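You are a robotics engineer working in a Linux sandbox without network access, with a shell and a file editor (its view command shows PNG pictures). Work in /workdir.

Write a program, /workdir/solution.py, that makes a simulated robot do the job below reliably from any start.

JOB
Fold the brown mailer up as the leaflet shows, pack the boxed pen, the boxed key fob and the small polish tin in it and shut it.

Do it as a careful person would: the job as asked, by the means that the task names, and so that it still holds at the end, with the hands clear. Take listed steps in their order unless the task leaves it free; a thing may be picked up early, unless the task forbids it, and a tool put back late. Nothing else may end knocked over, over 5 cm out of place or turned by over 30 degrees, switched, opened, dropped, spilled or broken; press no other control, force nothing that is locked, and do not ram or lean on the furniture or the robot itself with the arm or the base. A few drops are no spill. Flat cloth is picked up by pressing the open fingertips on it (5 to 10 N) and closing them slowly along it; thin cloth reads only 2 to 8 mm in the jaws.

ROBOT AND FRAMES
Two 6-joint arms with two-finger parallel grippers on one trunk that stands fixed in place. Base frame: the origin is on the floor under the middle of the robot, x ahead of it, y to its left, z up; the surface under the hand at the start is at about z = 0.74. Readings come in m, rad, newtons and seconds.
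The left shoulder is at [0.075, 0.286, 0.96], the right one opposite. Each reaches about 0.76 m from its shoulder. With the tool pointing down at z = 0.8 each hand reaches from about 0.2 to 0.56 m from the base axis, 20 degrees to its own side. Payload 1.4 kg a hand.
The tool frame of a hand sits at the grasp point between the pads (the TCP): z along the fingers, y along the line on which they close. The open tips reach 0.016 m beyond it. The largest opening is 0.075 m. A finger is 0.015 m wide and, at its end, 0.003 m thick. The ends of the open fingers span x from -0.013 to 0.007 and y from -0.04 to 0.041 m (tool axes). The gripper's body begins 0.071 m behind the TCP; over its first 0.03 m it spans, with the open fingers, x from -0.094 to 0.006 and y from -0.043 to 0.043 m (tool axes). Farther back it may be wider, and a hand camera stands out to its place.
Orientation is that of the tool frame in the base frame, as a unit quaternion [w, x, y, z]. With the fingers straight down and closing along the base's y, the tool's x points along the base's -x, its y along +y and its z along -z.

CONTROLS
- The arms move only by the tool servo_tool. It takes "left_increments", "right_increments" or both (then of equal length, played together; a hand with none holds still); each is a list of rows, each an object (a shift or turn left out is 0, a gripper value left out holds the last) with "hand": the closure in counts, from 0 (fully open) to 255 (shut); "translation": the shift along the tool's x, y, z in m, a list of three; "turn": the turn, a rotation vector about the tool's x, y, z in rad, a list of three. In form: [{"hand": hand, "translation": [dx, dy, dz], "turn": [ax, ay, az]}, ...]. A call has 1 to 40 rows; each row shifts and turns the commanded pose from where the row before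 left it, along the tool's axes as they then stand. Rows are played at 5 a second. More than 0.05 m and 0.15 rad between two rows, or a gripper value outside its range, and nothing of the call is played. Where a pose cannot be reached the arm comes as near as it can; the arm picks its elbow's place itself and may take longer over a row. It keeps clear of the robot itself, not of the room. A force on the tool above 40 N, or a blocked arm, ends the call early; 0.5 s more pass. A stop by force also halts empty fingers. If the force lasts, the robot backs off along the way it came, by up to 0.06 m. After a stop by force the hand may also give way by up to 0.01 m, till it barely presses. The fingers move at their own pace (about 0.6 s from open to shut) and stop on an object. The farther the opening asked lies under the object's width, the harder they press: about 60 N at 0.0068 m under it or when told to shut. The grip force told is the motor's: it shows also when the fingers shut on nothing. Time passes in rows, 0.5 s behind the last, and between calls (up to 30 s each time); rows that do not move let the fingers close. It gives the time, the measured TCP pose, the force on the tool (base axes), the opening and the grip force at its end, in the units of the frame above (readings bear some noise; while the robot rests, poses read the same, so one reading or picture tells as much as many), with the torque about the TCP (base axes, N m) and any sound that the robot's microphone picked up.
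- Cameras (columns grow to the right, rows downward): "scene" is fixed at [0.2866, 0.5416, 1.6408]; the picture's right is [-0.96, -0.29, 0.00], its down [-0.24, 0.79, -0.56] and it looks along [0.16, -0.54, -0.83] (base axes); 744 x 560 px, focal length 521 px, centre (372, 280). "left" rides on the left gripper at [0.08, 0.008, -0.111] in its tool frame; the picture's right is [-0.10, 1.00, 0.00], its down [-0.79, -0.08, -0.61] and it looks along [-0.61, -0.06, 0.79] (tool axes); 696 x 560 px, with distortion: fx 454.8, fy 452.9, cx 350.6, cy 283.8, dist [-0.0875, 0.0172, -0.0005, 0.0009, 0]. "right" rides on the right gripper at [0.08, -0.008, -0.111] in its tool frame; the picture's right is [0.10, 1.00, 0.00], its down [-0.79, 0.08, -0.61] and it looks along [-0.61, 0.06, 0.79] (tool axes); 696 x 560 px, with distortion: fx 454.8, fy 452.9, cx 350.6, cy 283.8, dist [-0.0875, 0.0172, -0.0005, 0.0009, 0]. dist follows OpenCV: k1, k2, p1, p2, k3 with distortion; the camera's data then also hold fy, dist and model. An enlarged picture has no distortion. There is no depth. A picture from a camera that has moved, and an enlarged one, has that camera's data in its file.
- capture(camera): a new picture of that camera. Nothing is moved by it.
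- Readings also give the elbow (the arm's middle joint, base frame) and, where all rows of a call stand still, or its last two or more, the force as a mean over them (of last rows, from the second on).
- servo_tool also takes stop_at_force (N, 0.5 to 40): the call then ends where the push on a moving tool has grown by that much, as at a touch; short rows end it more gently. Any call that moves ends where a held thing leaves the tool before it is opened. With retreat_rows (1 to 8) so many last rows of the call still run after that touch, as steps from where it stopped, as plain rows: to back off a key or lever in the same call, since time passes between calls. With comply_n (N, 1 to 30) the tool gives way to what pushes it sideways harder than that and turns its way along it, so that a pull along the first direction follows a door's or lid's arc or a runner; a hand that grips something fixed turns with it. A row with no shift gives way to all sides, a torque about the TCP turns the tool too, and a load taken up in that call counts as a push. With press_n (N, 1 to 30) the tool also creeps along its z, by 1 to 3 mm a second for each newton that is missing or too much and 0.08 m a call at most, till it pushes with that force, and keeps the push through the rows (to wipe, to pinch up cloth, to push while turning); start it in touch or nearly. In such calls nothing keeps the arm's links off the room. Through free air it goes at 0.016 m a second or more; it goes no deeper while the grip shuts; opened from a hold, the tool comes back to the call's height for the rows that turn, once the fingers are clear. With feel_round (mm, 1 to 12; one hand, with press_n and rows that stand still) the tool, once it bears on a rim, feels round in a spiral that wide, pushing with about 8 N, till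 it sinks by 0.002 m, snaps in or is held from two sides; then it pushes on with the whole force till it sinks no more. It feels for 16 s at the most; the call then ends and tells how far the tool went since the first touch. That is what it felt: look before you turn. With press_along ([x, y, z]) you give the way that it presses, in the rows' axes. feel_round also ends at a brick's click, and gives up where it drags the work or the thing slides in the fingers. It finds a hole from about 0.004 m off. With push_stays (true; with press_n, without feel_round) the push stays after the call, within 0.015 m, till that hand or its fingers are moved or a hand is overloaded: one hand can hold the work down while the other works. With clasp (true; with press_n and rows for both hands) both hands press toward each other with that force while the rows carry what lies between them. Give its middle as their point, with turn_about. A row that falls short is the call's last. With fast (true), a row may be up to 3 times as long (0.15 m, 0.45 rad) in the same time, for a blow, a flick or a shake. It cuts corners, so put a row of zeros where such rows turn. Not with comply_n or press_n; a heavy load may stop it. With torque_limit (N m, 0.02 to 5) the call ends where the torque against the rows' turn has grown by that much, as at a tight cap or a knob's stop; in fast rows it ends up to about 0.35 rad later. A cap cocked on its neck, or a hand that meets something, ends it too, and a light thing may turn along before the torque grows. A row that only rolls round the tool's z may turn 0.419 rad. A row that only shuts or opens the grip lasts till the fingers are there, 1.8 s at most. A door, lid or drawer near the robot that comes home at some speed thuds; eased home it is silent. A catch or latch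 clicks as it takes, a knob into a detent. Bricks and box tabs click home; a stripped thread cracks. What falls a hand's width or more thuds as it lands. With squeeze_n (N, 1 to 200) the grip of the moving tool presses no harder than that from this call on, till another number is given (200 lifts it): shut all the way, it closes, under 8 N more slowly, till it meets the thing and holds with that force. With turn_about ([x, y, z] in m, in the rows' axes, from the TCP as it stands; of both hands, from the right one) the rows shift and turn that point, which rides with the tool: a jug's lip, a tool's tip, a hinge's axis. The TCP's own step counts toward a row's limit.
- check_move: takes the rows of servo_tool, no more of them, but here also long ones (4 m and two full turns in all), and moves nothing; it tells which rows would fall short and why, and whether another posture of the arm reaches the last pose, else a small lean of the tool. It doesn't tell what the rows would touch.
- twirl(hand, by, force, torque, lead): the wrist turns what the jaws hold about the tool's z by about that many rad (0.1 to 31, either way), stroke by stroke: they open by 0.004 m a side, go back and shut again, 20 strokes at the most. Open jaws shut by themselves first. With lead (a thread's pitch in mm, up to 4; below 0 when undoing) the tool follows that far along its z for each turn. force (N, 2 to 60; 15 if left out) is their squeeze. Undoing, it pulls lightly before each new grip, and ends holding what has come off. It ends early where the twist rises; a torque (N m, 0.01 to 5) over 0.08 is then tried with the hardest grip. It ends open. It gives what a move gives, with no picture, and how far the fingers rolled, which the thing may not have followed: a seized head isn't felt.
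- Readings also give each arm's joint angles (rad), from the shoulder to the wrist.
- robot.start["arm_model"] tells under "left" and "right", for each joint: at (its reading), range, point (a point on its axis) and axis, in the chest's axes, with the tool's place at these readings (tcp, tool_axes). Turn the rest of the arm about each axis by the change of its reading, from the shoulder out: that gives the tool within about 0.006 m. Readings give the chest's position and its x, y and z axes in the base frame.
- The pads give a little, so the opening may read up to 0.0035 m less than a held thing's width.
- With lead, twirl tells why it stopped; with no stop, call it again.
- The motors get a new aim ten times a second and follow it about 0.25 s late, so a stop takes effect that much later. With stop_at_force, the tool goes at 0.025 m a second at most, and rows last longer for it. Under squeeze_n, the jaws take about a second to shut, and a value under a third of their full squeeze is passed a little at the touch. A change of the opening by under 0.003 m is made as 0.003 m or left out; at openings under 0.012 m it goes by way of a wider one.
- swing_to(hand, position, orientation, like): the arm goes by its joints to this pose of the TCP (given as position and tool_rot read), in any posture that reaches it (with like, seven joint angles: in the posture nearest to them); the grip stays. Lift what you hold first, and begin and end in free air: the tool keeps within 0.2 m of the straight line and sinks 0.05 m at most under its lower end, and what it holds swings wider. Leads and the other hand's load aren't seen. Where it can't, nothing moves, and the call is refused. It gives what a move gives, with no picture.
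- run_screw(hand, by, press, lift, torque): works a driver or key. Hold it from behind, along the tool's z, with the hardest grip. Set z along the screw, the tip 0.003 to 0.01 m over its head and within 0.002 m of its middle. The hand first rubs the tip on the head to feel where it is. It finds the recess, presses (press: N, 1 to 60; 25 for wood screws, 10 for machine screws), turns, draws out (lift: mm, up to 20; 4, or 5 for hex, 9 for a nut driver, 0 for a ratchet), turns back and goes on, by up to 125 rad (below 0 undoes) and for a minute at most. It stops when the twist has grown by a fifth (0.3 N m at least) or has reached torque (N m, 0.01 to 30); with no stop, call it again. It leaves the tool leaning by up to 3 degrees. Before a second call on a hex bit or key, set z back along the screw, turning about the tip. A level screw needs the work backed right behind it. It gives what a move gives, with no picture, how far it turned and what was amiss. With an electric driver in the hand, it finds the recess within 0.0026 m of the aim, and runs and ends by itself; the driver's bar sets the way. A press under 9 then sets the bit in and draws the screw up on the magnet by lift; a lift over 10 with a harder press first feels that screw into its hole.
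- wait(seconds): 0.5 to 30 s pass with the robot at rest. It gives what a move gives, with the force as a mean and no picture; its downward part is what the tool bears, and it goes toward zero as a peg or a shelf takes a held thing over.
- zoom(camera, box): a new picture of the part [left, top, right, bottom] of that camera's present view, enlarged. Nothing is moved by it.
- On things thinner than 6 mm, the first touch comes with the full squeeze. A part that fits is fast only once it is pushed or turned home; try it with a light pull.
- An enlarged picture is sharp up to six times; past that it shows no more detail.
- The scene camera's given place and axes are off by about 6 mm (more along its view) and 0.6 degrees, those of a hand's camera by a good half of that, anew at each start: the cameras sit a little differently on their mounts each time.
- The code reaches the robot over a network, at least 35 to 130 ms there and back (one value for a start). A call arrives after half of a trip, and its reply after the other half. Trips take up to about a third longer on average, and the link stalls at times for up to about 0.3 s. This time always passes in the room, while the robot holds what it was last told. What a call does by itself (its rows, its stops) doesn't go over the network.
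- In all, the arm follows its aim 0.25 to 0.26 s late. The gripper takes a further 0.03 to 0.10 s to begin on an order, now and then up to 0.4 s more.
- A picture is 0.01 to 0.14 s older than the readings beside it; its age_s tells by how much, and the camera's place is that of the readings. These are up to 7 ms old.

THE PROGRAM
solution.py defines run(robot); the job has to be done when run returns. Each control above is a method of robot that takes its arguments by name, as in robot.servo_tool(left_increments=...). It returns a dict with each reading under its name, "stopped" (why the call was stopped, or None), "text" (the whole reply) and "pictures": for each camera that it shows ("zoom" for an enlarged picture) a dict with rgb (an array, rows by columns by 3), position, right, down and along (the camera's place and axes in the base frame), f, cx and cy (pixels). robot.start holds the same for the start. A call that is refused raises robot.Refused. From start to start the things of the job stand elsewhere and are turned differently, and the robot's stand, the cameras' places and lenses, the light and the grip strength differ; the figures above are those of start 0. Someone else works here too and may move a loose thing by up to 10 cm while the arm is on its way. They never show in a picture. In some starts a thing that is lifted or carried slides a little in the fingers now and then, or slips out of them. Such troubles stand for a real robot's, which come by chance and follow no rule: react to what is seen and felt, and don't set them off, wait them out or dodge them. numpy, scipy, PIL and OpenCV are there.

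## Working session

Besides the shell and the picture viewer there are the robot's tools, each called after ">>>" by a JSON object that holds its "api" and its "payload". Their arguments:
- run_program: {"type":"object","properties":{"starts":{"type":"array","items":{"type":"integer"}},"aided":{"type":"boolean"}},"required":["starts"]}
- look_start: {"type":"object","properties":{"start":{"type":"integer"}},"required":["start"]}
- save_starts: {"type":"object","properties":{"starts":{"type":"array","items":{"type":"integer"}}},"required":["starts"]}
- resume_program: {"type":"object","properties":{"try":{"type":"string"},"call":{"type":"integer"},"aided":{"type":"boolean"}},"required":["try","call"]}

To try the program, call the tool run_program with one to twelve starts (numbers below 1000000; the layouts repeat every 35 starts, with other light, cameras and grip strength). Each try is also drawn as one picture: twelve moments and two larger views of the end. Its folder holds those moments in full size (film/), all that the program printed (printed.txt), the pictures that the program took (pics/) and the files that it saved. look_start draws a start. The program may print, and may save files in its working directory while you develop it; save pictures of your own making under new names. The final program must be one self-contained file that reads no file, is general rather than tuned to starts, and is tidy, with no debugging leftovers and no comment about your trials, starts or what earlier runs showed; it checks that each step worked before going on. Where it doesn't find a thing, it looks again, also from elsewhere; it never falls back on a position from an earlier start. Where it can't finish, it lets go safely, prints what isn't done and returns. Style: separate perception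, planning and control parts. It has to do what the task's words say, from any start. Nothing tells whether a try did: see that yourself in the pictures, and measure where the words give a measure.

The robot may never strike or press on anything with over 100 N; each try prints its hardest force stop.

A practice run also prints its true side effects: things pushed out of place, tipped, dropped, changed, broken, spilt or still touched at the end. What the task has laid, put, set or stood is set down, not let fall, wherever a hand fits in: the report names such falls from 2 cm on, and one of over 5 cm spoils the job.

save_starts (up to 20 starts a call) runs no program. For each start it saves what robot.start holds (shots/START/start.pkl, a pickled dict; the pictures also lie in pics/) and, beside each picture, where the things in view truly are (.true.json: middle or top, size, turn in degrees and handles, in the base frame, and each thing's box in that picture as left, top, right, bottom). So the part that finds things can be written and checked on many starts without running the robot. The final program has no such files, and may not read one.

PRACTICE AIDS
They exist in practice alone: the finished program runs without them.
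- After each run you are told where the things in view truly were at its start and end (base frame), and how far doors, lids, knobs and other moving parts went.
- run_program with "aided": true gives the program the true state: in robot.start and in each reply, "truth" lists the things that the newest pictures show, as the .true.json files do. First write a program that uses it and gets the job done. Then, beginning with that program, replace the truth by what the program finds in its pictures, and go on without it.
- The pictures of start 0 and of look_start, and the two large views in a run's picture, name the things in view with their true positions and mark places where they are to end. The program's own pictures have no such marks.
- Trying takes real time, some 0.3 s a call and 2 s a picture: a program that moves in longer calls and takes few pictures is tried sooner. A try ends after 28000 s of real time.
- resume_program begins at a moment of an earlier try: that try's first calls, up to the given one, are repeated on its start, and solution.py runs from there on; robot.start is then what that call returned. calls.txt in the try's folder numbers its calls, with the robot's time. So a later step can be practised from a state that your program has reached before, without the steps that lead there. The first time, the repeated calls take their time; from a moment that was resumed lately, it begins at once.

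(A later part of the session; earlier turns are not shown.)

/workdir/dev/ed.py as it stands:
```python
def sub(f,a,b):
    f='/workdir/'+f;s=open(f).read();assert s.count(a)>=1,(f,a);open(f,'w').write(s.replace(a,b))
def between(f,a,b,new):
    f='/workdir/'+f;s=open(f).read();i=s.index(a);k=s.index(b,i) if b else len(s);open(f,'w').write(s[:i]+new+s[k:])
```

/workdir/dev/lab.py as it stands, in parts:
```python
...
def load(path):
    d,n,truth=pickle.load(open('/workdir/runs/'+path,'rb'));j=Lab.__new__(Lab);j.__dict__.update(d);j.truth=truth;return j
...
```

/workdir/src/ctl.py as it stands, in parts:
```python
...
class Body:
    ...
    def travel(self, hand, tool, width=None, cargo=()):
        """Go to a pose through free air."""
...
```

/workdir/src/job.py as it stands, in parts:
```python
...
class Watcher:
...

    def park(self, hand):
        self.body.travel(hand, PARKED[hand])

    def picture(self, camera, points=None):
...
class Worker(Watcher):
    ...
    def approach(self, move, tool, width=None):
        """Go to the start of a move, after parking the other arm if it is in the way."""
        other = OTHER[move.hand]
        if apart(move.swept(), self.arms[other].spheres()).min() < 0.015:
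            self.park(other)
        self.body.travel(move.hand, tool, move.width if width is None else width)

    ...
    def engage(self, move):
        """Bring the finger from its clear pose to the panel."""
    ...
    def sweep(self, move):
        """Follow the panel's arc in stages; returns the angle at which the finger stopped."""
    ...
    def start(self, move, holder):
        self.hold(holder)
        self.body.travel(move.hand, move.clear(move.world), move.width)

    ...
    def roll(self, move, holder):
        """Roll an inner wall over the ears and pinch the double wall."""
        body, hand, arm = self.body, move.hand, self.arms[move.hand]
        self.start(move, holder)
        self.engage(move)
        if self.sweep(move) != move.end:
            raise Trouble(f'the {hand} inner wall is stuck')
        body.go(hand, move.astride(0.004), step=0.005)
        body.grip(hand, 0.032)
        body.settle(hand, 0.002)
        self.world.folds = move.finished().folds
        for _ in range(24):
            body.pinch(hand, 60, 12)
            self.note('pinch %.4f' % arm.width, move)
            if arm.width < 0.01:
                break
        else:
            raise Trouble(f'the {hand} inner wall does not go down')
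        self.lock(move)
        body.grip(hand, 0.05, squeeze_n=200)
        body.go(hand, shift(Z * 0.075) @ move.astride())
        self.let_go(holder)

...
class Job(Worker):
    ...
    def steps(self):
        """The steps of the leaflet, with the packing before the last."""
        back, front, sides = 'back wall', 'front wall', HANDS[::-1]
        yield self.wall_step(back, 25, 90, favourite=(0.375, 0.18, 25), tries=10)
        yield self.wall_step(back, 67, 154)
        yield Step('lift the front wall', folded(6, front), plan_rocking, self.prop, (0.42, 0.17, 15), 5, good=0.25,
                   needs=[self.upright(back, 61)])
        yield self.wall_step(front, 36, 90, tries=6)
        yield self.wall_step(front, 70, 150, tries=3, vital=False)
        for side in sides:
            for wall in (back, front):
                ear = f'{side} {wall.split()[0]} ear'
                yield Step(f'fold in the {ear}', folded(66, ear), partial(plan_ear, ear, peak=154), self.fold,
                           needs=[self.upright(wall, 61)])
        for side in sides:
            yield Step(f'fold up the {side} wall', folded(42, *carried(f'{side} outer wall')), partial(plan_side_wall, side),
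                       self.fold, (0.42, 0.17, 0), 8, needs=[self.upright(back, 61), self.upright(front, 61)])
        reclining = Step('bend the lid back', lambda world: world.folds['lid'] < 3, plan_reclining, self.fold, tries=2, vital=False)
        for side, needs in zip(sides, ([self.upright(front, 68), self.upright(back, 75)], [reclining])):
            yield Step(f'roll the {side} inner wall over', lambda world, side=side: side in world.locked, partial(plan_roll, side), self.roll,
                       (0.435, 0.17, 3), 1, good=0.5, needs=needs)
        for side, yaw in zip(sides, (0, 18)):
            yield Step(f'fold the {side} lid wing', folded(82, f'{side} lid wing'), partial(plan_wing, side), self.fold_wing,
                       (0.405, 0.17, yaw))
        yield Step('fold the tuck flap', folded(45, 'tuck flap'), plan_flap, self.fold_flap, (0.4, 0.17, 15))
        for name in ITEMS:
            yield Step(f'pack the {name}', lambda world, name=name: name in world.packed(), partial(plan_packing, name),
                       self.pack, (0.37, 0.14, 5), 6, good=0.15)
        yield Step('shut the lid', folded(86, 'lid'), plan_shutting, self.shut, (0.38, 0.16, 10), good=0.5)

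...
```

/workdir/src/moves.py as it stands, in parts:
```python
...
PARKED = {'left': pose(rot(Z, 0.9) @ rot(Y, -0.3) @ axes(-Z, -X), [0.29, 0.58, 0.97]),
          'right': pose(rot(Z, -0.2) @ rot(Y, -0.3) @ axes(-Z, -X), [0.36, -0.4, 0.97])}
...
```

```bash
cd /workdir; nproc; python3 - <<'E'
import sys;sys.path.insert(0,'dev')
from ed import *
f='src/job.py'
sub(f,'''    def park(self, hand):
        self.body.travel(hand, PARKED[hand])
''','''    def travel(self, hand, tool, width=None):
        """Go to a pose; if the other arm bars the way and is idle, it is parked first."""
        other = OTHER[hand]
        try:
            self.body.travel(hand, tool, width)
        except Trouble:
            if self.arms[other].load.any() or self.body.cargo:
                raise
            self.body.travel(other, PARKED[other])
            self.body.travel(hand, tool, width)

    def park(self, hand):
        self.travel(hand, PARKED[hand])
''')
sub(f,"        self.body.travel(move.hand, tool, move.width if width is None else width)","        self.travel(move.hand, tool, move.width if width is None else width)")
sub(f,"(0.435, 0.17, 3), 1, good=0.5","(0.435, 0.17, 3), 3, good=0.5")
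E
sed -n '/^def plan_roll/,/^def /p' src/moves.py; sed -n '/^class Press/,/^class Clamp/p' src/moves.py; grep -n "^def \|^class " src/moves.py | tr '\n' ';' | sed 's/def //g'; cat dev/sum.sh
```

```text
2
def plan_roll(side, world):
    if OTHER[side] in world.locked:
        return clamped(Roll(side, world))
    roll = Roll(side, world.but(folds={'front wall': 88}))
    plan = best_pair(roll, FrontClamp(OTHER[side], [world] + roll.worlds()))
    return plan if plan[1:] or world.folds['front wall'] < 76 else pressed(Roll(side, world))


def plan_wing(side, world):
class Press(Move):
    """The shut fingertips press on a level panel while the world goes through the given states."""
    varied = ('turn', 'spot', 'liking')
    width = 0

    def __init__(self, hand, worlds, spots, likings=0):
        turns = orientations(62.5, 12.5)
        which, where = grid(range(len(turns)), range(len(spots)))
        self.hand, self.worlds = hand, worlds
        self.turn, self.spot = turns[which], np.c_[spots, np.full(len(spots), CARD)][where]
        self.liking = -0.15 * self.turn[:, 2, 2] + np.broadcast_to(likings, len(spots))[where]

    def at(self, place, height=0.0):
        return tip_against(self.turn, apply(place, self.spot) + Z * height, -Z)

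    def clear(self, place):
        return self.at(place, 0.009) @ shift(-Z * 0.04)

    def strain(self, move):
        """How near the mailer is to spinning or tipping under this hold during the other hand's move."""
        place, worst = self.worlds[0].place, 0
        for point, force in move.loads():
            point, force = apply(inv(place), point), turned(inv(place), force)
            moment = np.cross(point - self.spot, force)
            bearing = self.spot[..., :2] + moment[..., 1::-1] * [1, -1] / (HOLDING - force[2])
            beyond = np.abs(bearing) - np.stack(np.broadcast_arrays(0.045, np.maximum(np.abs(self.spot[..., 1]), 0.08)), -1)
            worst = np.maximum(worst, np.abs(moment[..., 2]) + 10 * np.maximum(beyond, 0).max(-1))
        return worst

    def stations(self):
        touch = [name for name, frame in self.worlds[0].frames().items() if frame[2, 2] > 0.995] + ['table']
        aimed = aimed_for(self.worlds[0].chains[self.hand], self.at(self.worlds[-1].place), -Z * HOLDING)
        return ([Station(aimed, 0, self.worlds[0].emptied(), ['table'], 0.5)]
                + [Station(self.at(world.place), 0, world, touch) for world in self.worlds[::-1]]
                + [Station(self.clear(world.place), 0, world) for world in (self.worlds[0], self.worlds[-1])])


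class Clamp(Move):
14:tip_against(turn, point, direction, half_thickness=0.0025):;21:aimed_for(chain, tools, force, contact=Z * TIP):;27:crease_torque(name):;34:class Move:;53:class Press(Move):;90:class Clamp(Move):;119:class FrontClamp(Clamp):;132:class Sweep(Move):;207:class Hook(Sweep):;268:class Push(Sweep):;305:class Ear(Push):;318:class Recline(Push):;331:class Rock(Push):;350:class Prop(Hook):;371:class Roll(Sweep):;419:class Wing(Sweep):;462:class Flap(Sweep):;501:grasp_on_item(pitch):;507:class Take(Move):;530:free_spots(world, name):;543:class Put(Move):;569:class Shut(Move):;632:ranked(move, others=None):;643:best(move, others=None):;649:best_pair(move, holder, tries=14):;671:class Gaze(Move):;694:top(plans):;698:first_of(plans):;708:lies_flat(side, world):;712:side_spots(side, world):;717:pressed(move, spots=()):;722:clamped(move):;726:plan_back_wall(world, peak):;736:plan_propping(rock, end):;744:plan_rocking(world):;749:plan_front_wall(world, peak):;757:plan_ear(name, world, peak):;762:plan_reclining(world):;766:plan_side_wall(side, world):;774:plan_roll(side, world):;782:plan_wing(side, world):;786:plan_flap(world):;790:plan_packing(name, world):;800:plan_shutting(world):;804:plan_drag(world, goal):;822:plan_lookout(arm, world, points, steepest, eyes, shunned, others):;839:plan_sightings(hand, world, mount, others, count=7):;#!/bin/bash
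# compact story of a run: one line per step
awk '/^PLAN/{sub(/^PLAN /,"");gsub(/ the /," ");p=p" "$0} /TROUBLE|!!|SOUND|^geo.Trouble|Error|^DONE|^ITEMS/{print substr($0,1,170)} /^LOOK/{sub(/\| real.*/,"");gsub(/ (L|R)(WT|IW|LWg|FE|BE|OW)-?[0-9] /," ");gsub(/ (L|R)(WT|IW|LWg|FE|BE|OW)-?[0-9] /," ");gsub(/ TF-?[0-9] /," ");gsub(/ n[0-9]+ /," ");gsub(/ r0 /," ");sub(/\| true *$/,"");gsub(/LFE[789][0-9] LBE[789][0-9] /,"le ");gsub(/RFE[789][0-9] RBE[789][0-9] /,"re ");sub(/^LOOK/,"");print p">"$0;p=""}' /workdir/runs/$1/log.txt
```

```bash
cd /workdir; python3 - <<'E'
import sys;sys.path.insert(0,'dev')
from ed import *
f='src/job.py'
sub(f,'''        body, hand, arm = self.body, move.hand, self.arms[move.hand]
        self.start(move, holder)
        self.engage(move)
        if self.sweep(move) != move.end:''','''        body, hand, arm = self.body, move.hand, self.arms[move.hand]
        self.start(move, holder)
        self.engage(move)
        if self.sweep(move) != move.end:''')
E
./snap.sh "    j=restore(robot,'095_start11/ck/0753.pkl');j.work()"
```

```text
ok /workdir/snap/01083843
```

>>> {"api": "resume_program", "payload": {"try": "runs/095_start11", "call": 753, "aided": true}}

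```text
start 11: the program ran to its end; ended at 2112 s after 414 calls; force stops 0; side effects: none; picture: runs/103_start11/film.png
truly, at the start (base frame, m): brown mailer middle [0.365, 0.245, 0.741], turned -98.0 degrees; boxed pen middle [0.378, -0.173, 0.766], turned 64.0 degrees; brown mailer inside top [0.369, 0.245, 0.743], turned -98.0 degrees; boxed key fob middle [0.393, -0.098, 0.766], turned 64.0 degrees; small polish tin middle [0.506, -0.161, 0.766], turned 64.0 degrees; brown mailer back wall middle [0.461, 0.231, 0.741], turned to -0.0 degrees (shut 90.0, open 0.0); brown mailer right outer wall middle [0.345, 0.108, 0.741], turned to 0.0 degrees (shut 90.0, open 0.0); brown mailer front wall middle [0.269, 0.259, 0.741], turned to 0.0 degrees (shut 90.0, open 0.0); brown mailer right back ear middle [0.441, 0.105, 0.741], turned to 0.0 degrees (shut 90.0, open 0.0); brown mailer right wall top middle [0.339, 0.069, 0.741], turned to 0.0 degrees (shut 90.0, open 0.0); brown mailer right front ear middle [0.252, 0.133, 0.741], turned to -0.0 degrees (shut 90.0, open 0.0); order board middle [0.421, -0.153, 0.749], turned 64.0 degrees; brown mailer left outer wall middle [0.385, 0.383, 0.741], turned to 0.0 degrees (shut 90.0, open 0.0); brown mailer right inner wall middle [0.334, 0.032, 0.741], turned to 0.0 degrees (shut 90.0, open 0.0); brown mailer lid middle [0.555, 0.217, 0.741], turned to -0.0 degrees (shut 90.0, open 0.0); brown mailer left back ear middle [0.478, 0.358, 0.741], turned to 0.0 degrees (shut 90.0, open 0.0)
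truly, at the end (base frame, m): brown mailer middle [0.392, 0.125, 0.741], turned -78.0 degrees; boxed pen middle [0.378, -0.173, 0.766], turned 64.0 degrees; brown mailer inside top [0.396, 0.125, 0.743], turned -78.0 degrees; boxed key fob middle [0.393, -0.098, 0.766], turned 64.0 degrees; small polish tin middle [0.506, -0.161, 0.766], turned 64.0 degrees; brown mailer right lid wing middle [0.482, 0.022, 0.873], turned to -0.0 degrees (shut 90.0, open 0.0); brown mailer tuck flap middle [0.462, 0.139, 0.964], turned to -0.3 degrees (shut 90.0, open 0.0); brown mailer right wall top middle [0.413, 0.027, 0.814], turned to 72.7 degrees (shut 90.0, open 0.0); brown mailer lid middle [0.457, 0.138, 0.872], turned to -1.0 degrees (shut 90.0, open 0.0); brown mailer right inner wall middle [0.412, 0.03, 0.78], turned to 106.5 degrees (shut 90.0, open 0.0); brown mailer right outer wall middle [0.413, 0.023, 0.777], turned to 89.8 degrees (shut 90.0, open 0.0); brown mailer right back ear middle [0.447, 0.034, 0.776], turned to 89.6 degrees (shut 90.0, open 0.0); brown mailer left lid wing middle [0.432, 0.254, 0.873], turned to 1.2 degrees (shut 90.0, open 0.0); brown mailer front wall middle [0.333, 0.112, 0.777], turned to 91.0 degrees (shut 90.0, open 0.0); order board middle [0.421, -0.153, 0.749], turned 64.0 degrees; brown mailer left front ear middle [0.339, 0.217, 0.775], turned to 86.5 degrees (shut 90.0, open 0.0)
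truly, parts that move: brown mailer back wall turns from 90 (shut) to 0 (open) degrees: -0 at the start, -0 to 92.2 on the way, 88.3 at the end; brown mailer right outer wall turns from 90 (shut) to 0 (open) degrees: 0 at the start, 0 to 90.4 on the way, 89.8 at the end; brown mailer front wall turns from 90 (shut) to 0 (open) degrees: 0 at the start, 0 to 144.2 on the way, 91 at the end; brown mailer right back ear turns from 90 (shut) to 0 (open) degrees: 0 at the start, -9.6 to 149.2 on the way, 89.6 at the end; brown mailer right wall top turns from 90 (shut) to 0 (open) degrees: 0 at the start, -0.5 to 81.1 on the way, 72.7 at the end; brown mailer right front ear turns from 90 (shut) to 0 (open) degrees: -0 at the start, -14.1 to 155.9 on the way, 89.6 at the end; brown mailer left outer wall turns from 90 (shut) to 0 (open) degrees: 0 at the start, -1.9 to 90.3 on the way, 13.1 at the end; brown mailer right inner wall turns from 90 (shut) to 0 (open) degrees: 0 at the start, -1.3 to 124.9 on the way, 106.5 at the end
EXC Trouble('could not roll the left inner wall over')
```

```bash
cd /workdir; grep -n "" runs/103_start11/log.txt | sed -n '/LOOK 839/,$p' | grep -v " lock \| stage " | cut -c1-200 | head -70; sed -n '/^class Roll/,/^class Wing/p' src/moves.py
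```

```text
class Roll(Sweep):
    """One of the open fingers rolls an inner wall over and down, until the two stand on either side of the wall.

    The hand leans so far that its heel can then press on the wall's top."""
    varied = ('turn', 'spot', 'liking')
    width, follow, reach = OPEN, np.zeros(3), 0.075

    def __init__(self, hand, world):
        super().__init__(hand, world, f'{hand} outer wall', f'{hand} inner wall', 228)
        self.touch = carried(self.name) + [f'{hand} front ear', f'{hand} back ear']
        self.thrust = 0.2 * world.place[:3, 0] - Z
        pitch, skew, x = grid((42, 45, 48), (-6, 0, 6), (0.015, 0.025))
        self.turn = world.place[:3, :3] @ rot(Z, skew * DEG) @ rot(Y, -pitch * DEG) @ axes(-Z, -X)
        self.spot = np.c_[x, np.full(len(x), 0.228 * SIGN[hand]), 0 * x]
        self.liking = -0.01 * np.abs(pitch - 45) - 0.03 * np.abs(skew) + 5 * x

    def at(self, world, off=0.0):
        frame = world.frames()[self.carrier]
        direction = frame[:3, 2]
        corner = tip_against(self.turn, apply(frame, self.spot) - direction * off, direction, 0.0015)
        return corner @ shift(Y * SIGN[self.hand] * (OPEN / 2 + 0.0015))

    def astride(self, height=0.006):
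        """Where the fingers close on the double wall, with the heel so far above it."""
        heel = self.spot * X + [-0.06, 0.1 * SIGN[self.hand], HEIGHT + CARD + height]
        return pose(self.turn, apply(self.world.place, heel)) @ shift(-HEEL)

    def clear(self, world):
        return shift(turned(world.frames()[self.carrier], Y * SIGN[self.hand] * 0.035)) @ self.at(world, 0.018)

    def exits(self):
        return self.world,

    def finished(self):
        """The double wall draws both ears in, and their walls with them."""
        return self.loaded(270).but(folds=dict.fromkeys(['front wall', 'back wall'] + self.touch[3:], 88))

    def worlds(self):
        return [self.loaded(angle) for angle in self.angles()]

    def stations(self):
        done = self.finished()
        aimed = aimed_for(self.world.chains[self.hand], self.astride(0), self.thrust * LOCKING, HEEL)
        return super().stations() + [Station(self.astride(), OPEN, done, self.touch, 0.11),
                                     Station(aimed, 0, done.emptied(), ['table'], 0.5),
                                     Station(shift(Z * 0.075) @ self.astride(), 0.05, done)]


class Wing(Sweep):
```

View /workdir/runs/103_start11/film.png

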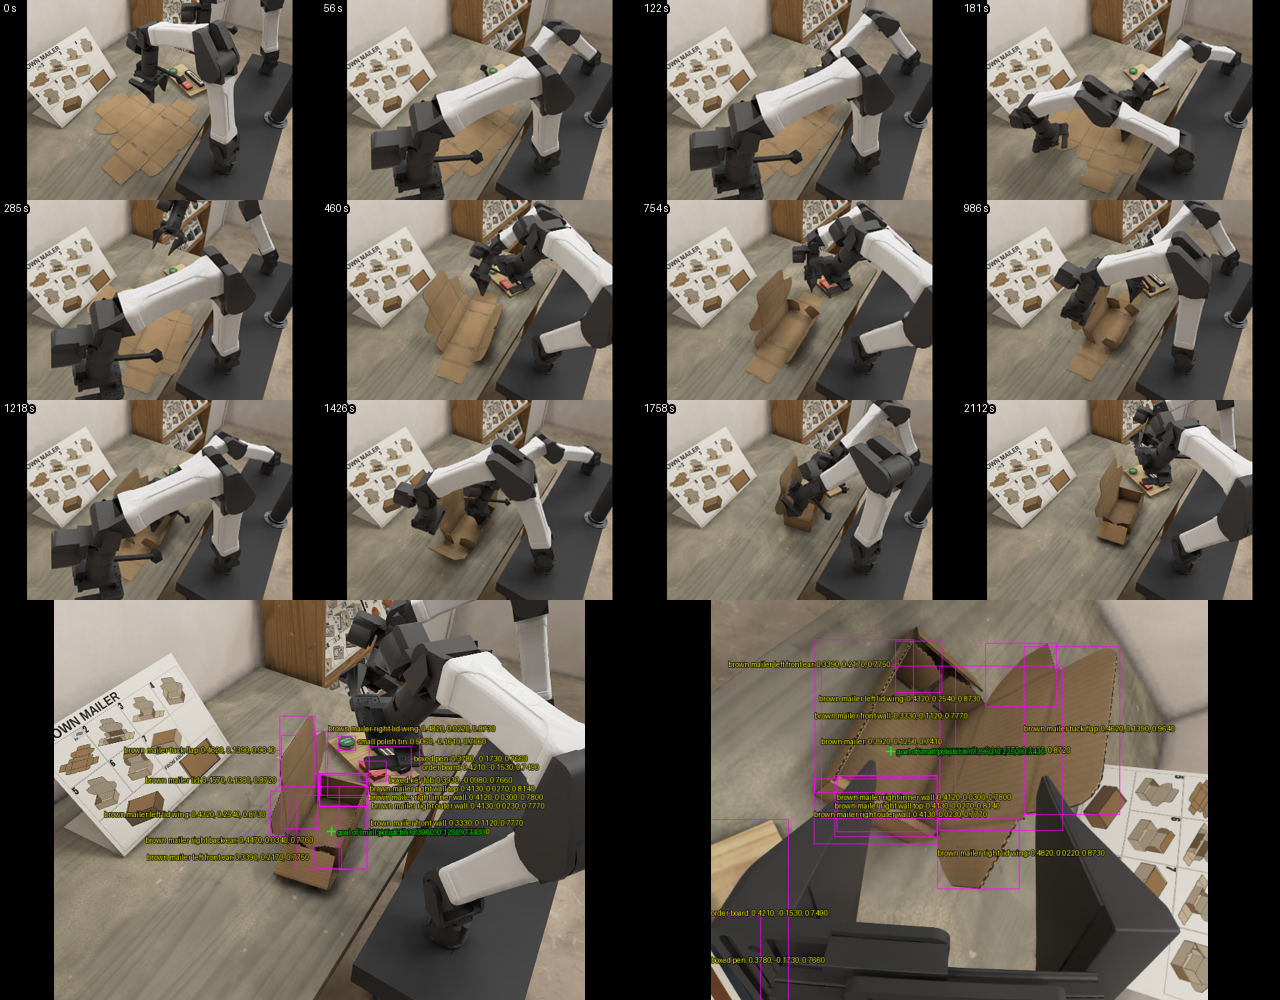

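```bash
cd /workdir; head -1 runs/103_start11/log.txt; tail -1 runs/103_start11/log.txt; awk '/PLAN roll the left/{p=1} p' runs/103_start11/log.txt | awk '!/^  lock /||++n<16' | cut -c1-210 | sed 's/  */ /g' | head -50; grep -c " lock " runs/103_start11/log.txt; grep "^LOOK" runs/103_start11/log.txt | sed 's/sh0.*| real/ real/'
```

```text
/workdir/runs/103_start11 Fri Jan  1 09:01:58 2027
real 1227 cpu 37
PLAN roll the left inner wall over 0.96
 Roll left 228 z [ 7.1 0. -7.1] x [-7.1 -0. -7.1] spot [ 25. 228. 0.] f0.00
 Clamp right 0 z [ 6.1 0. -7.9] x [-7.9 0. -6.1] spot [ 0. -100. 48.] f0.00
 confirm 895 1729s sh0.74 n174 d1
 clamped 0.0089 901 1740s [ 0.1 0.3 -0.1] F[-0.3 -0.2 0.6] k0.0 FW88 BW87 L-2
 in 908 1750s [1.4 9.4 2.1] F[ 1.7 -1.8 -2. ] k1.0 FW88 BW88 LOW14 LWT31 LIW11
 stage 47 909 1752s [ 5.2 -0.8 4.1] F[-1. -0.6 0.9] k1.0 FW88 BW86 LWT32 LIW12
 stage 66 910 1753s [3.6 0.1 4. ] F[ 5.2 -1.1 -7.5] k0.6 FW88 LOW61 LWT28 LIW10
 stage 85 911 1755s [3.4 0.6 4.4] F[ 0.4 -0.8 -1.1] k0.5 LOW77 LWT28 LIW10
 stage 110 912 1756s [ 2.5 -5.2 4.6] F[ 0.8 -0.5 -2.1] k0.6 LOW90 LWT30 LIW10
 stage 140 913 1758s [ 3.9 -2. 6. ] F[ 1. -0.7 -2.7] k0.6 LOW90 LWT45 LIW15
 stage 170 914 1760s [-2. 3. -0.7] F[ 0.2 -0.3 -2.1] k0.9 LOW90 LWT78 LIW15
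 stage 200 915 1761s [ 1.2 -2.2 3. ] F[ 1.9 0.5 -5.1] k0.9 LOW87 LWT92 LIW24
 stage 228 916 1763s [ 0.2 -0.7 1.2] F[ 0.1 2. -2.2] k1.0 LOW88 LWT91 LIW53
 settled 916 1763s [ 0.2 -0.7 1.2] F[ 0.1 2. -2.2] k1.1 LOW88 LWT91 LIW53
 pinch 0.0189 922 1772s [ 2.9 -4.3 2.6] F[-2.9 3.3 2. ] k1.1 BW88 LOW90 LWT81 LIW87
 pinch 0.0085 923 1774s [ 3.2 -1.1 2.5] F[ 0.3 0.2 -2.2] k1.1 LOW90 LWT69 LIW111
 lock 3 4 0.0148 925 1777s [ 2.2 -0. 1.9] F[ 1.7 6.3 -6.4] k1.1 LOW90 LWT70 LIW108
 moved 926 mailer [-2. 5. 0.] yaw+0 tilt0
 lock 6 8 0.0148 926 1778s [0.4 6.4 0.6] F[ 2.8 11.8 -9.4] k1.1 LOW90 LWT70 LIW108
 lock 12 9 0.0148 927 1780s [-1.1 7.8 0.3] F[ 4.3 13.6 -16. ] k1.1 LOW90 LWT70 LIW108
 !! 928 left hand out of reach, approached as far as the arm can row 3 (row 3: the arm would meet the robot's body; short by 0.006 m and 0.017 rad)
 lock 18 9 0.0148 929 1782s [0. 0. 0.] F[-1.4 3.2 2.2] k1.1 LOW90 LWT70 LIW108
 lock 22 8 0.0148 930 1783s [1.1 7. 1. ] F[ 1.5 11.2 -17.1] k1.1 LOW90 LWT70 LIW108
 lock 22 8 0.0148 931 1784s [0.9 7.5 0.7] F[ 1.4 11.2 -16.8] k1.1 LOW90 LWT70 LIW108
 lock 22 8 0.0148 932 1785s [0.8 7.6 0.6] F[ 1.4 11.2 -16.9] k1.1 LOW90 LWT70 LIW108
 lock 22 8 0.0148 933 1787s [0.8 7.7 0.6] F[ 1.4 11.2 -16.9] k1.1 LOW90 LWT70 LIW108
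 lock 22 3 0.0152 934 1788s [1.1 8.1 1.1] F[ 7.1 4.2 -26.4] k1.1 LOW90 LWT70 LIW108
 lock 22 0 0.0152 935 1789s [1. 6.8 1. ] F[ 6.5 0.2 -28. ] k1.1 LOW90 LWT70 LIW108
 lock 22 0 0.0148 936 1790s [1. 6.8 1. ] F[ 6.5 0.2 -27.9] k1.1 LOW90 LWT70 LIW108
 lock 10 6 0.0152 937 1791s [ 0.5 7.3 -0.1] F[ 4.1 7.5 -14.2] k1.1 LOW90 LWT70 LIW108
 lock 10 11 0.0152 938 1792s [0.9 7.8 0.4] F[ 2.9 15.5 -11.4] k1.1 LOW90 LWT70 LIW108
 lock 6 8 0.0152 939 1794s [ 0.2 8.6 -0.4] F[ 1.3 12.7 -7.2] k1.1 LOW90 LWT70 LIW108
 lock 12 9 0.0152 940 1795s [1.1 8.8 0.5] F[ 4.3 13.8 -13.7] k1.1 LOW90 LWT70 LIW108
LOOK 985 1853s sh0.83 n602 d5 (0.406 0.118 11.5) r0 FW89 BW87 L-2 LFE15 LBE91 LOW51 LWT55 LIW59 RFE90 RBE90 ROW90 RWT81 RIW98 | true RWT76 RIW104 | real 712 cpu 29
PLAN roll the left inner wall over 0.76
 Roll left 228 z [ 6.7 -0. -7.4] x [-7.4 -0. -6.7] spot [ 25. 228. 0.] f0.00
 Clamp right 0 z [ 6.1 0. -7.9] x [-7.9 0. -6.1] spot [ 0. -100. 48.] f0.00
 confirm 989 1863s sh0.64 n116 d2
 clamped 0.0089 995 1873s [0.3 0.8 0.5] F[-0.6 -0.2 0.6] k0.0 FW88 BW87
 in 1001 1886s [-1.3 0.5 1.3] F[ 2.1 -0.2 -2.8] k1.0 LOW50 LWT54 LIW61
 moved 1002 mailer [ 4. -2. -1.] yaw-1 tilt0
 stage 81 1002 1887s [ 7.7 -5.1 6.9] F[ 0.6 -1.1 -3.1] k1.0 LOW47 LWT53 LIW65
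 stage 111 1003 1889s [-5.4 15.9 -4.4] F[ 4.1 -1.7 -9.2] k0.9 LOW17 LWT63 LIW68
 stage 141 1004 1890s [-6.7 11.7 -3. ] F[ 2.6 -1. -4.8] k0.5 LOW13 LWT65 LIW72
 stage 171 1005 1892s [-6.2 9.2 -3.4] F[ 1.9 -0.4 -3. ] k0.5 LOW7 LWT66 LIW74
 stage 201 1006 1894s [-5.3 9.4 -2.7] F[ 1.5 -0.3 -2.4] k0.5 LOW6 LWT64 LIW73
 stage 228 1007 1895s [-4.7 8.8 -2.3] F[ 1.6 -0.2 -2.1] k0.5 LOW5 LWT59 LIW68
 settled 1009 1897s [-3.9 7. -2.9] F[ 4.1 -1.4 -4.6] k0.5 LOW4 LWT61 LIW68
 pinch 0.0022 1014 1905s [-2.1 -2.1 -1. ] F[-1.6 1.2 0.4] k0.5 LOW5 LWT76 LIW92
168
LOOK 823 1554s  real 238 cpu 6
LOOK 843 1613s  real 309 cpu 19
LOOK 863 1663s  real 362 cpu 24
LOOK 891 1715s  real 438 cpu 26
LOOK 985 1853s  real 712 cpu 29
LOOK 1076 1983s  real 985 cpu 33
LOOK 1167 2112s  real 1227 cpu 37
```

```bash
cd /workdir; awk '/PLAN roll the left/{exit} /pinch| lock |SOUND|!!|moved|Roll right/' runs/103_start11/log.txt | cut -c1-150 | sed 's/  */ /g' | head -24; echo; awk '/PLAN roll the left/{p=1} p&&/LOOK/{exit} p&&/ lock |!!|moved/' runs/103_start11/log.txt | tail -12 | cut -c1-120 | sed 's/  */ /g'; sed -n '/^class Arm/,/def travel/p' src/ctl.py | grep -v '^$'; grep -n "HEEL\b.*=\|^LOCKING\|^HOLDING\|^TIP\|wall top\|inner wall" src/geo.py src/box.py src/plan.py src/moves.py | head -8 | cut -c1-220
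```

```text
 Roll right 228 z [ 7.4 0. -6.7] x [-6.7 -0. -7.4] spot [ 15. -228. 0.] f0.00
 moved 759 mailer [6. 1. 1.] yaw-1 tilt0
 pinch 0.0252 783 1497s [ 7.6 10.4 15.1] F[ 0.3 0.2 -4.1] k1.6 FW88 BW77 ROW90 RWT36 RIW115
 pinch 0.0189 784 1500s [ 7.5 7.7 14.7] F[ 0.6 0.7 -4.4] k1.6 FW88 BW78 ROW90 RWT43 RIW117
 pinch 0.0092 785 1503s [ 6.8 4.5 13.9] F[ 0. 1.2 -3.8] k1.6 FW88 BW79 ROW90 RWT52 RIW125
 lock 3 4 0.0148 787 1506s [ 6.7 -0.9 14.5] F[-3. -6.1 -2.3] k1.6 FW88 BW81 ROW90 RWT46 RIW122
 lock 6 8 0.0144 788 1507s [ 4.3 -4.6 1.1] F[ -3.8 -12.9 -0.1] k1.6 FW88 BW81 ROW90 RWT50 RIW123
 !! 789 stopped stopped in row 2 (right hand): the held thing left the tool; the commanded pose is now the measured one
 lock 12 9 0.0133 792 1511s [ 3.5 -6.4 0.4] F[ -3. -14.6 -3.6] k1.6 FW88 BW82 ROW90 RWT54 RIW121
 !! 793 stopped stopped in row 3 (right hand): the arm was blocked; the commanded pose is now the measured one
 lock 18 9 0.0141 795 1514s [0. 0. 0.] F[ 1.5 0.8 -6.1] k1.6 FW88 BW82 ROW90 RWT56 RIW119
 lock 22 8 0.0133 796 1516s [ 5.3 -6.4 2.8] F[ 0. -13.2 -12.6] k1.6 FW88 BW82 ROW90 RWT57 RIW118
 lock 22 8 0.0133 797 1517s [ 5.1 -6.7 2.5] F[ 0.1 -13.2 -12.4] k1.6 FW88 BW82 ROW90 RWT59 RIW116
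 lock 22 8 0.0133 798 1518s [ 5.2 -7. 2.4] F[ 0. -13.1 -12.4] k1.6 FW88 BW82 ROW90 RWT61 RIW115
 lock 22 8 0.0133 799 1520s [ 5.3 -7.3 2.4] F[ -0. -13.1 -12.4] k1.6 FW88 BW82 ROW90 RWT62 RIW114
 lock 22 3 0.0133 800 1521s [ 6.2 -6.6 3.8] F[ 1.7 -5.7 -19.4] k1.6 FW88 BW82 ROW90 RWT64 RIW111
 lock 22 0 0.0137 801 1522s [ 6. -5.4 3.9] F[ 2.2 -1. -20.9] k1.6 FW88 BW83 ROW90 RWT66 RIW110
 lock 22 0 0.0137 802 1523s [ 6.1 -5.3 3.8] F[ 2.3 -1. -20.9] k1.6 FW88 BW83 ROW90 RWT66 RIW109
 lock 10 6 0.0133 803 1524s [ 4.8 -7.7 0. ] F[ 0.9 -6.7 -11.9] k1.6 FW88 BW83 ROW90 RWT67 RIW108
 moved 804 mailer [ 2. -8. 0.] yaw-1 tilt0
 lock 10 11 0.0133 804 1526s [ 5.4 -18.9 0.4] F[ 1. -12.5 -11.7] k1.6 FW87 BW83 ROW90 RWT69 RIW111
 lock 6 8 0.0133 805 1527s [ 5.2 -20.4 0.7] F[ 1.4 -6.7 -11.1] k1.6 FW87 BW83 ROW90 RWT69 RIW111
 lock 12 9 0.0133 806 1528s [ 5.8 -19.6 2.5] F[ 0.5 -10. -9.8] k1.6 FW87 BW83 ROW90 RWT69 RIW111
 lock 18 9 0.0133 807 1529s [ 5.2 -19.9 2.1] F[ 0.7 -11.6 -12.1] k1.6 FW87 BW83 ROW90 RWT70 RIW110

 lock 6 8 0.0148 963 1822s [ 0.8 9.7 -0. ] F[ 1.1 13.1 -5.4] k1.1 LOW90 LWT70 LIW109
 lock 12 9 0.0148 964 1824s [ 1.5 10. 0.8] F[ 4.7 13.7 -12.8] k1.1 LOW90 LWT70 LIW109
 lock 18 9 0.0148 965 1825s [ 1.6 10. 1.2] F[ 5.9 13.1 -19.9] k1.1 LOW90 LWT70 LIW109
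 lock 22 8 0.0148 966 1826s [ 1. 10.6 0.9] F[ 6.7 11.5 -24.3] k1.1 LOW90 LWT70 LIW109
 lock 22 8 0.0148 967 1827s [ 1.1 10.6 0.7] F[ 6.5 11.5 -24. ] k1.1 LOW90 LWT70 LIW109
 lock 22 8 0.0148 968 1828s [ 1.1 10.7 0.7] F[ 6.5 11.5 -24. ] k1.1 LOW90 LWT70 LIW109
 lock 22 8 0.0148 969 1829s [ 1.1 10.7 0.7] F[ 6.5 11.5 -24. ] k1.1 LOW90 LWT70 LIW109
 lock 22 3 0.0148 970 1830s [ 1.7 10. 1.2] F[ 5.5 5. -24.7] k1.1 LOW90 LWT70 LIW109
 lock 22 0 0.0148 971 1832s [1.7 8.2 1.1] F[ 5.4 0.1 -25.2] k1.1 LOW90 LWT70 LIW109
 lock 22 0 0.0148 972 1833s [1.7 8.1 1.2] F[ 5.5 0.1 -25.3] k1.1 LOW90 LWT70 LIW109
 lock 10 6 0.0148 973 1834s [0.9 8.6 0.2] F[ 1.7 8.1 -11.7] k1.1 LOW90 LWT70 LIW109
 lock 10 11 0.0148 974 1835s [0.9 9.2 0.4] F[ 3. 14.9 -10.3] k1.1 LOW90 LWT69 LIW109
class Arm:
    """Turns true tool poses into commands for soft joints with friction, and readings into true tool poses."""
    contact, torque = Z * TIP, np.zeros(3)
    def __init__(self, hand, chain, reply):
        self.hand, self.chain, self.nominal = hand, chain, Chain(hand)
        self.mount, self.load, self.opening = camera_mount(hand), np.zeros(3), OPEN
        self.lead, self.slack = np.zeros(6), np.zeros(6)
        self.motors = np.delete(reply[f'{hand}_joint angles'], 2)
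        self.read(reply)
        self.command, self.goal = self.reading, self.tool
    def read(self, reply):
        w, x, y, z = reply[f'{self.hand}_tool_rot']
        self.reading = pose(Rotation.from_quat([x, y, z, w]).as_matrix(), reply[f'{self.hand}_position'])
        self.width = reply[f'{self.hand}_width']
        motors = np.delete(reply[f'{self.hand}_joint angles'], 2)
        tool, weights = self.nominal.tool(motors), np.repeat([4, 0.8], 3)
        error = np.r_[self.reading[:3, 3] - tool[:3, 3], rotvec(self.reading[:3, :3] @ tool[:3, :3].T)]
        jacobian = self.nominal.jacobian(motors) * weights[:, None]
        motors = motors + np.linalg.solve(jacobian.T @ jacobian + np.eye(6), jacobian.T @ (error * weights))
        moved = motors - self.motors
        self.slack = np.clip(self.slack + np.where(np.abs(moved) > 0.0015, moved / PLAY, 0), -1, 1)
        self.motors = motors
    def relax(self):
        """Take the present pose for the goal, with no load."""
        self.load, self.lead = np.zeros(3), np.zeros(6)
        self.goal = self.tool
    def weight(self, joints):
        """Torque of the arm's own weight on each joint."""
        links, (points, directions) = self.nominal.links(joints), self.nominal.joint_lines(joints)
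        torque = np.zeros(6)
        for k, mass, x, z in LINK_MASSES:
            levers = apply(links[k], [x, 0.3 * self.chain.sign, z]) - points[:k + 1]
            torque[:k + 1] -= 9.81 * mass * np.cross(directions[:k + 1], levers)[:, 2]
        return torque
    def friction(self, joints):
        """How far each joint's aim has to lead it before it moves."""
        return np.array([7, 2.3 * abs(self.weight(joints)[1]), 19, 14, 15, 15]) * 1e-3
    def effort(self, force, joints=None):
        return self.chain.effort(self.motors if joints is None else joints, force, self.contact)
    @property
    def joints(self):
        return self.motors + FLEX * (self.weight(self.motors) - self.effort(self.load)) - PLAY * self.slack
    @property
    def tool(self):
        return self.chain.tool(self.joints)
    @property
    def camera(self):
        return self.tool @ self.mount
    def error(self):
        """How far the fingertips are from their goal."""
        return apply(self.tool, Z * TIP) - apply(self.goal, Z * TIP)
    def spheres(self):
        return arm_spheres(self.chain, self.chain.solve(self.goal)[0], self.opening)
    def aims(self, path, forces):
        """Aims for the motors that take the tool along the path while it pushes with the forces."""
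        aims, previous = [], self.chain.solve(self.goal)[0]
        for joints, force in zip(self.chain.solve(np.array(path))[0], forces):
            self.lead, previous = np.clip(self.lead + (joints - previous) / 0.002, -1, 1), joints
            effort = self.effort(force, joints) + self.chain.joint_lines(joints)[1] @ self.torque
            aims.append(joints + self.lead * (self.friction(joints) + PLAY) - FLEX * self.weight(joints) - DROOP
                        + effort * (1 / GAINS + FLEX))
        self.goal, self.load = path[-1], np.array(forces[-1], float)
        return aims
    def felt(self):
        """The force with which the fingertips push, from how far the moving joints trail their aims."""
        friction = self.friction(self.motors)
        trailing = self.nominal.solve(self.command)[0] + DROOP - self.motors - self.slack * friction
        yielding = self.effort(np.eye(3)) / GAINS[:, None]
        return np.linalg.lstsq(yielding / friction[:, None], trailing / friction, rcond=None)[0]
    def give(self, direction):
        """How far the fingertips yield along the direction for each newton."""
        return self.effort(direction) ** 2 @ (1 / GAINS + FLEX)
    def nudge(self):
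        """An aim that takes each joint the rest of its way to the goal."""
        aim, friction = self.nominal.solve(self.command)[0], self.friction(self.motors)
        error = self.chain.solve(self.goal)[0] - self.joints
        way, off = np.sign(error), np.abs(error) > np.repeat([0.0015, 0.004], 3)
        still = self.motors + self.effort(self.load) / GAINS
        self.lead = np.where(off, way, self.lead)
        return np.where(off, still + way * np.maximum((aim - still) * way, 0.85 * friction) + 0.8 * error, aim)
class Body:
    """Both arms and the cameras."""
    cargo = None
    def __init__(self, robot, world):
        self.robot, self.world = robot, world
        self.arms = {hand: Arm(hand, world.chains[hand], robot.start) for hand in HANDS}
        self.clicks = 0
    def call(self, name, **arguments):
        try:
            return getattr(self.robot, name)(**arguments)
        except self.robot.Refused as refusal:
            raise Trouble(f'{name} was refused: {refusal}') from refusal
    def drive(self, name, **arguments):
        reply = self.call(name, **arguments)
        for arm in self.arms.values():
            arm.read(reply)
        self.clicks += str(reply.get('heard', '')).count('click')
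        return reply
    def send(self, aims, widths=(), again=4, **options):
        """Play lists of motor aims and of openings, all equally long, by hand."""
        widths, steps = dict(widths), {hand: [] for hand in aims}
        previous = {hand: self.arms[hand].nominal.solve(self.arms[hand].command)[0] for hand in aims}
        for k in range(len(next(iter(aims.values())))):
            aim = {hand: np.clip(aims[hand][k], LOWEST + 0.005, HIGHEST - 0.005) for hand in aims}
            for parts in range(1, 40):
                tools = {hand: self.arms[hand].nominal.tool(np.linspace(previous[hand], aim[hand], parts + 1))
                         for hand in aims}
                if all(np.all(np.less(gap(*pair), (0.048, 0.145))) for way in tools.values() for pair in zip(way, way[1:])):
                    break
            for hand in aims:
                steps[hand] += [(tool, widths[hand][k] if hand in widths else None) for tool in tools[hand][1:]]
            previous = aim
        for first in range(0, len(next(iter(steps.values()))), 40):
            rows = {f'{hand}_increments': [self.row(self.arms[hand], *step) for step in steps[hand][first:first + 40]]
                    for hand in aims}
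            reply = self.drive('servo_tool', **rows, **options)
            short = [f'{key}: {value}' for key, value in reply.items() if 'out of reach' in key]
            if reply['stopped'] or short:
                self.resume(reply['stopped'], short, HANDS if reply['stopped'] else aims, widths, again)
    def resume(self, stopped, short, hands, gripping, again):
        """Make up for a call that fell short, or that took a yielding wall for a lost load."""
        arms = [self.arms[hand] for hand in hands]
        wanted = {arm.hand: [arm.nominal.solve(arm.command)[0]] for arm in arms}
        if stopped:
            slight = 'held thing' in stopped and not self.cargo and all(gap(arm.goal, arm.tool)[0] < 0.07 for arm in arms)
        else:
            slight = all(gap(arm.command, arm.reading)[0] < 0.05 for arm in arms)
        for hand in hands:
            self.regain(hand)
        if again and slight:
            return self.send(wanted, {hand: [self.arms[hand].opening] for hand in gripping}, again - 1 if stopped else 0)
        for arm in arms:
            arm.relax()
        raise Trouble(stopped or short[0])
    @staticmethod
    def row(arm, tool, width):
        step, arm.command = untwist(inv(arm.command) @ tool), tool
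        row = {'translation': step[:3].tolist(), 'turn': step[3:].tolist()}
        if width is not None:
            row['hand'], arm.opening = int(round(255 * (1 - width / OPEN))), width
        return row
    def regain(self, hand):
        """After a call that ended early or fell short, make the commanded pose a known one again."""
        arm = self.arms[hand]
        arm.command = arm.reading
        x, y, z, w = Rotation.from_matrix(arm.command[:3, :3]).as_quat()
        with suppress(Trouble):
            self.drive('swing_to', hand=hand, position=arm.command[:3, 3].tolist(), orientation=[w, x, y, z])
    def follow(self, hand, path, force=(0, 0, 0), width=None, **options):
        """Move through the poses, one a row; force and width are one value or one for each pose."""
        aims = self.arms[hand].aims(path, np.broadcast_to(force, (len(path), 3)))
        self.send({hand: aims}, {} if width is None else {hand: np.broadcast_to(width, len(path))}, **options)
    def go(self, hand, *tools, step=0.01, **options):
        self.follow(hand, line(self.arms[hand].goal, tools, step), **options)
    def bear(self, hand, force):
        """Change the tool's push gradually."""
        arm = self.arms[hand]
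        self.follow(hand, [arm.goal] * 3, np.linspace(arm.load, force, 4)[1:])
    def grip(self, hand, width, **options):
        arm = self.arms[hand]
        self.follow(hand, [arm.goal] * 4, arm.load, width, **options)
    def pinch(self, hand, squeeze, rows=6):
        """Shut the fingers with that force."""
        arm = self.arms[hand]
        self.follow(hand, [arm.goal] * rows, arm.load, 0, squeeze_n=squeeze)
        arm.opening = arm.width
    def settle(self, hand, tolerance=0.0015, tries=3):
        arm = self.arms[hand]
        for _ in range(tries):
            if np.linalg.norm(arm.error()) > tolerance:
                self.send({hand: [arm.nudge()]})
    def travel(self, hand, tool, width=None, cargo=()):
src/geo.py:132:TIP = 0.015
src/geo.py:133:HEEL = np.array([0.006, 0, -0.067])
src/box.py:45:                                      ('outer wall', 'floor', outer), ('wall top', f'{side} outer wall', top),
src/box.py:46:                                      ('inner wall', f'{side} wall top', inner)):
src/plan.py:57:        folds = {'front ear': 89.6, 'back ear': 89.6, 'outer wall': 89.6, 'wall top': 81.5, 'inner wall': 98}
src/moves.py:8:HOLDING = 15
src/moves.py:9:LOCKING = 22
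src/moves.py:372:    """One of the open fingers rolls an inner wall over and down, until the two stand on either side of the wall.
```

```bash
cd /workdir; awk '/PLAN roll the left/{exit} /pinch| lock |SOUND|!!|moved|Roll right/' runs/103_start11/log.txt | cut -c1-150 | sed 's/  */ /g' | sed -n '25,40p'; for r in 101 102; do echo $r; grep -B4 -m1 SOUND runs/${r}_start11/log.txt | cut -c1-130 | sed 's/  */ /g'; done; for f in $(grep -l "SOUND.*click" runs/0[5-9]*/log.txt | tail -5); do echo $f; grep -B2 -A1 "SOUND.*click" $f | cut -c1-130 | sed 's/  */ /g' | tail -8; done; sed -n 8,46p src/box.py | cut -c1-170 | grep -i "inner\|top\|HALF\|HEIGHT"; ls runs/103_start11/film
```

```text
 lock 22 8 0.0133 808 1530s [ 5.2 -19.9 2.2] F[ 0.2 -11.5 -16.3] k1.6 FW87 BW83 ROW90 RWT72 RIW109
 lock 22 8 0.0133 809 1532s [ 5.3 -20. 2. ] F[ 0.2 -11.5 -16.2] k1.6 FW87 BW83 ROW90 RWT73 RIW107
 lock 22 8 0.0133 810 1533s [ 5.2 -20.1 1.8] F[ 0.2 -11.5 -16.1] k1.6 FW87 BW83 ROW90 RWT76 RIW104
 lock 22 8 0.0133 811 1534s [ 5.2 -20.1 1.2] F[ 0.1 -11.6 -16.1] k1.6 FW87 BW84 ROW90 RWT79 RIW101
 SOUND 812 click, click
 lock 22 3 0.0137 812 1535s [ 4.9 -18. 1.3] F[ 2.6 -2.8 -23.4] k1.6 FW87 BW86 ROW90 RWT81 RIW100
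 moved 835 mailer [ -18. -101. 1.] yaw+5 tilt0
101
press22 side8 794 w14.1 90.1 64.7 115.2 v97.12 z7.20 BW 82.5 F [ 0.6 -13.8 -16.1] e [ 2.2 -15.1 -2.7] read 25 gap 0.181 0.57
press22 side8 795 w14.1 90.0 67.1 112.8 v97.02 z6.95 BW 82.7 F [ 0.5 -13.8 -16. ] e [ 2.4 -14.9 -2.7] read 25 gap 0.181 0.57
press22 side8 796 w14.1 90.0 69.9 110.2 v97.13 z6.64 BW 82.9 F [ 0.5 -13.8 -16. ] e [ 2.3 -14.9 -2.7] read 26 gap 0.182 0.57
press22 side0 797 w14.1 90.0 79.1 100.6 v96.37 z5.59 BW 83.3 F [ 4.9 -0.1 -28.5] e [ 2.3 -13.1 -2.7] read 25 gap 0.139 0.36
 SOUND 798 click, click
102
 lock 22 8 0.0133 797 1518s [ 5.4 -6.8 1. ] F[ -1. -13.5 -10.5] k1.5 FW88 BW83 ROW90 RWT68 RIW112
 lock 22 8 0.0133 798 1519s [ 5.5 -6.9 0.9] F[ -1. -13.4 -10.6] k1.5 FW88 BW83 ROW90 RWT69 RIW111
 lock 22 3 0.0137 799 1520s [ 5.8 -5.9 2.1] F[ 1.2 -4.8 -16. ] k1.5 FW88 BW83 ROW90 RWT72 RIW108
 lock 22 0 0.0137 800 1521s [ 5.3 -4. 1.6] F[ 0.4 -1.4 -17.4] k1.5 FW88 BW83 ROW90 RWT79 RIW100
 SOUND 801 click, click
runs/076_start17/log.txt
 again 0.0088 540 915s [ 1.1 -4.1 3.5] F[ 1.8 0. -4. ] k1.2 (0.450 0.140 0.742 y4 t0) FW~88 BW=87 L~8 LFE=90 LBE=90 LOW=90 LWT
 press 35 0.0088 543 919s [ 3.9 -4.7 5.1] F[ 7.4 0. -38.6] k1.2 (0.450 0.140 0.741 y4 t0) FW~87 BW=87 L~8 LFE=90 LBE=90 LOW=
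 SOUND 544 heard: click, click | click, click
 !! 544 stopped stopped in row 1 (left hand): the force on the tool passed its limit at 68 N (the readings are from after the st
runs/078_start17/log.txt
CK pinched2 527
 loose 0.0127 529 902s [6.6 0.9 5. ] F[ 4.9 3.1 -9.1] k1.2 (0.451 0.143 0.742 y2 t0) FW=88 BW=87 L=8 LFE=90 LBE~90 LOW=90 LWT=77
 SOUND 530 heard: click, click | click, click
 down 530 903s [8.2 0.5 9.7] F[ 3.7 3.2 -7.1] k1.2 (0.451 0.143 0.741 y2 t0) FW=88 BW=87 L=8 LFE=90 LBE~90 LOW=90 LWT=80 LIW~54 
runs/095_start17/log.txt
 FORCE 695 {'right': 30}
 worked 8 0.0097 695 1376s [10.8 -2.3 4.8] F[ 3.6 -1.4 -29.1] k1.5 FW88 BW83 ROW90 RWT76 RIW104
 SOUND 696 click, click
 worked 8 0.0135 696 1377s [10.2 -1.6 3.8] F[ 2.1 -3.5 -28.4] k1.5 FW88 BW84 ROW90 RWT81 RIW98
runs/097_start11/log.txt
loose 803 w13.3 89.8 69.7 109.1 v95.62 z6.70 ears 89.6 89.6 FW 87.8 BW 83.0 F [ 2.8 -4.1 -25.9] e [5.3 5.3 2.6]
pinch25 804 w8.9 90.2 71.9 108.2 v97.04 z6.39 ears 89.8 89.8 FW 87.7 BW 83.2 F [ 3.2 -3.4 -27.4] e [5.6 3.7 2.3]
 SOUND 805 click, click
loose 805 w13.3 89.6 81.2 98.2 v95.99 z5.40 ears 89.5 89.6 FW 87.7 BW 83.6 F [ 3.3 -4.6 -26.8] e [6.8 4.1 1.8]
runs/099_start11/log.txt
press26 805 w8.9 89.9 71.7 108.4 v97.07 z6.45 BW 83.2 F [ 0.7 -7. -19.2] e [ 3. 3.7 -8.6] read 24 gap 0.173 0.50
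loose 806 w12.2 89.6 80.1 99.3 v96.02 z5.52 BW 83.4 F [ -1.1 -8.5 -18.8] e [ 3. 4.4 -9.9] read 24 gap 0.173 0.51
 SOUND 807 click, click
press26 807 w12.2 89.6 80.4 98.9 v95.89 z5.49 BW 83.6 F [ -1. -8.5 -18.9] e [ 3. 4.5 -9.8] read 25 gap 0.173 0.51
    def mirrored(half):
        return half + [(x, -y) for x, y in half[::-1]]
    top = [(-0.0585, 0.1742), (-0.0585, 0.181), (0.0585, 0.181), (0.0585, 0.1742)]
    inner = [(-0.0585, 0.181), (-0.0553, 0.249), (0.0553, 0.249), (0.0585, 0.181)]
                                      ('outer wall', 'floor', outer), ('wall top', f'{side} outer wall', top),
                                      ('inner wall', f'{side} wall top', inner)):
00_0s.png
01_56s.png
02_122s.png
03_181s.png
04_285s.png
05_460s.png
06_754s.png
07_986s.png
08_1218s.png
09_1426s.png
10_1758s.png
11_2112s.png
```

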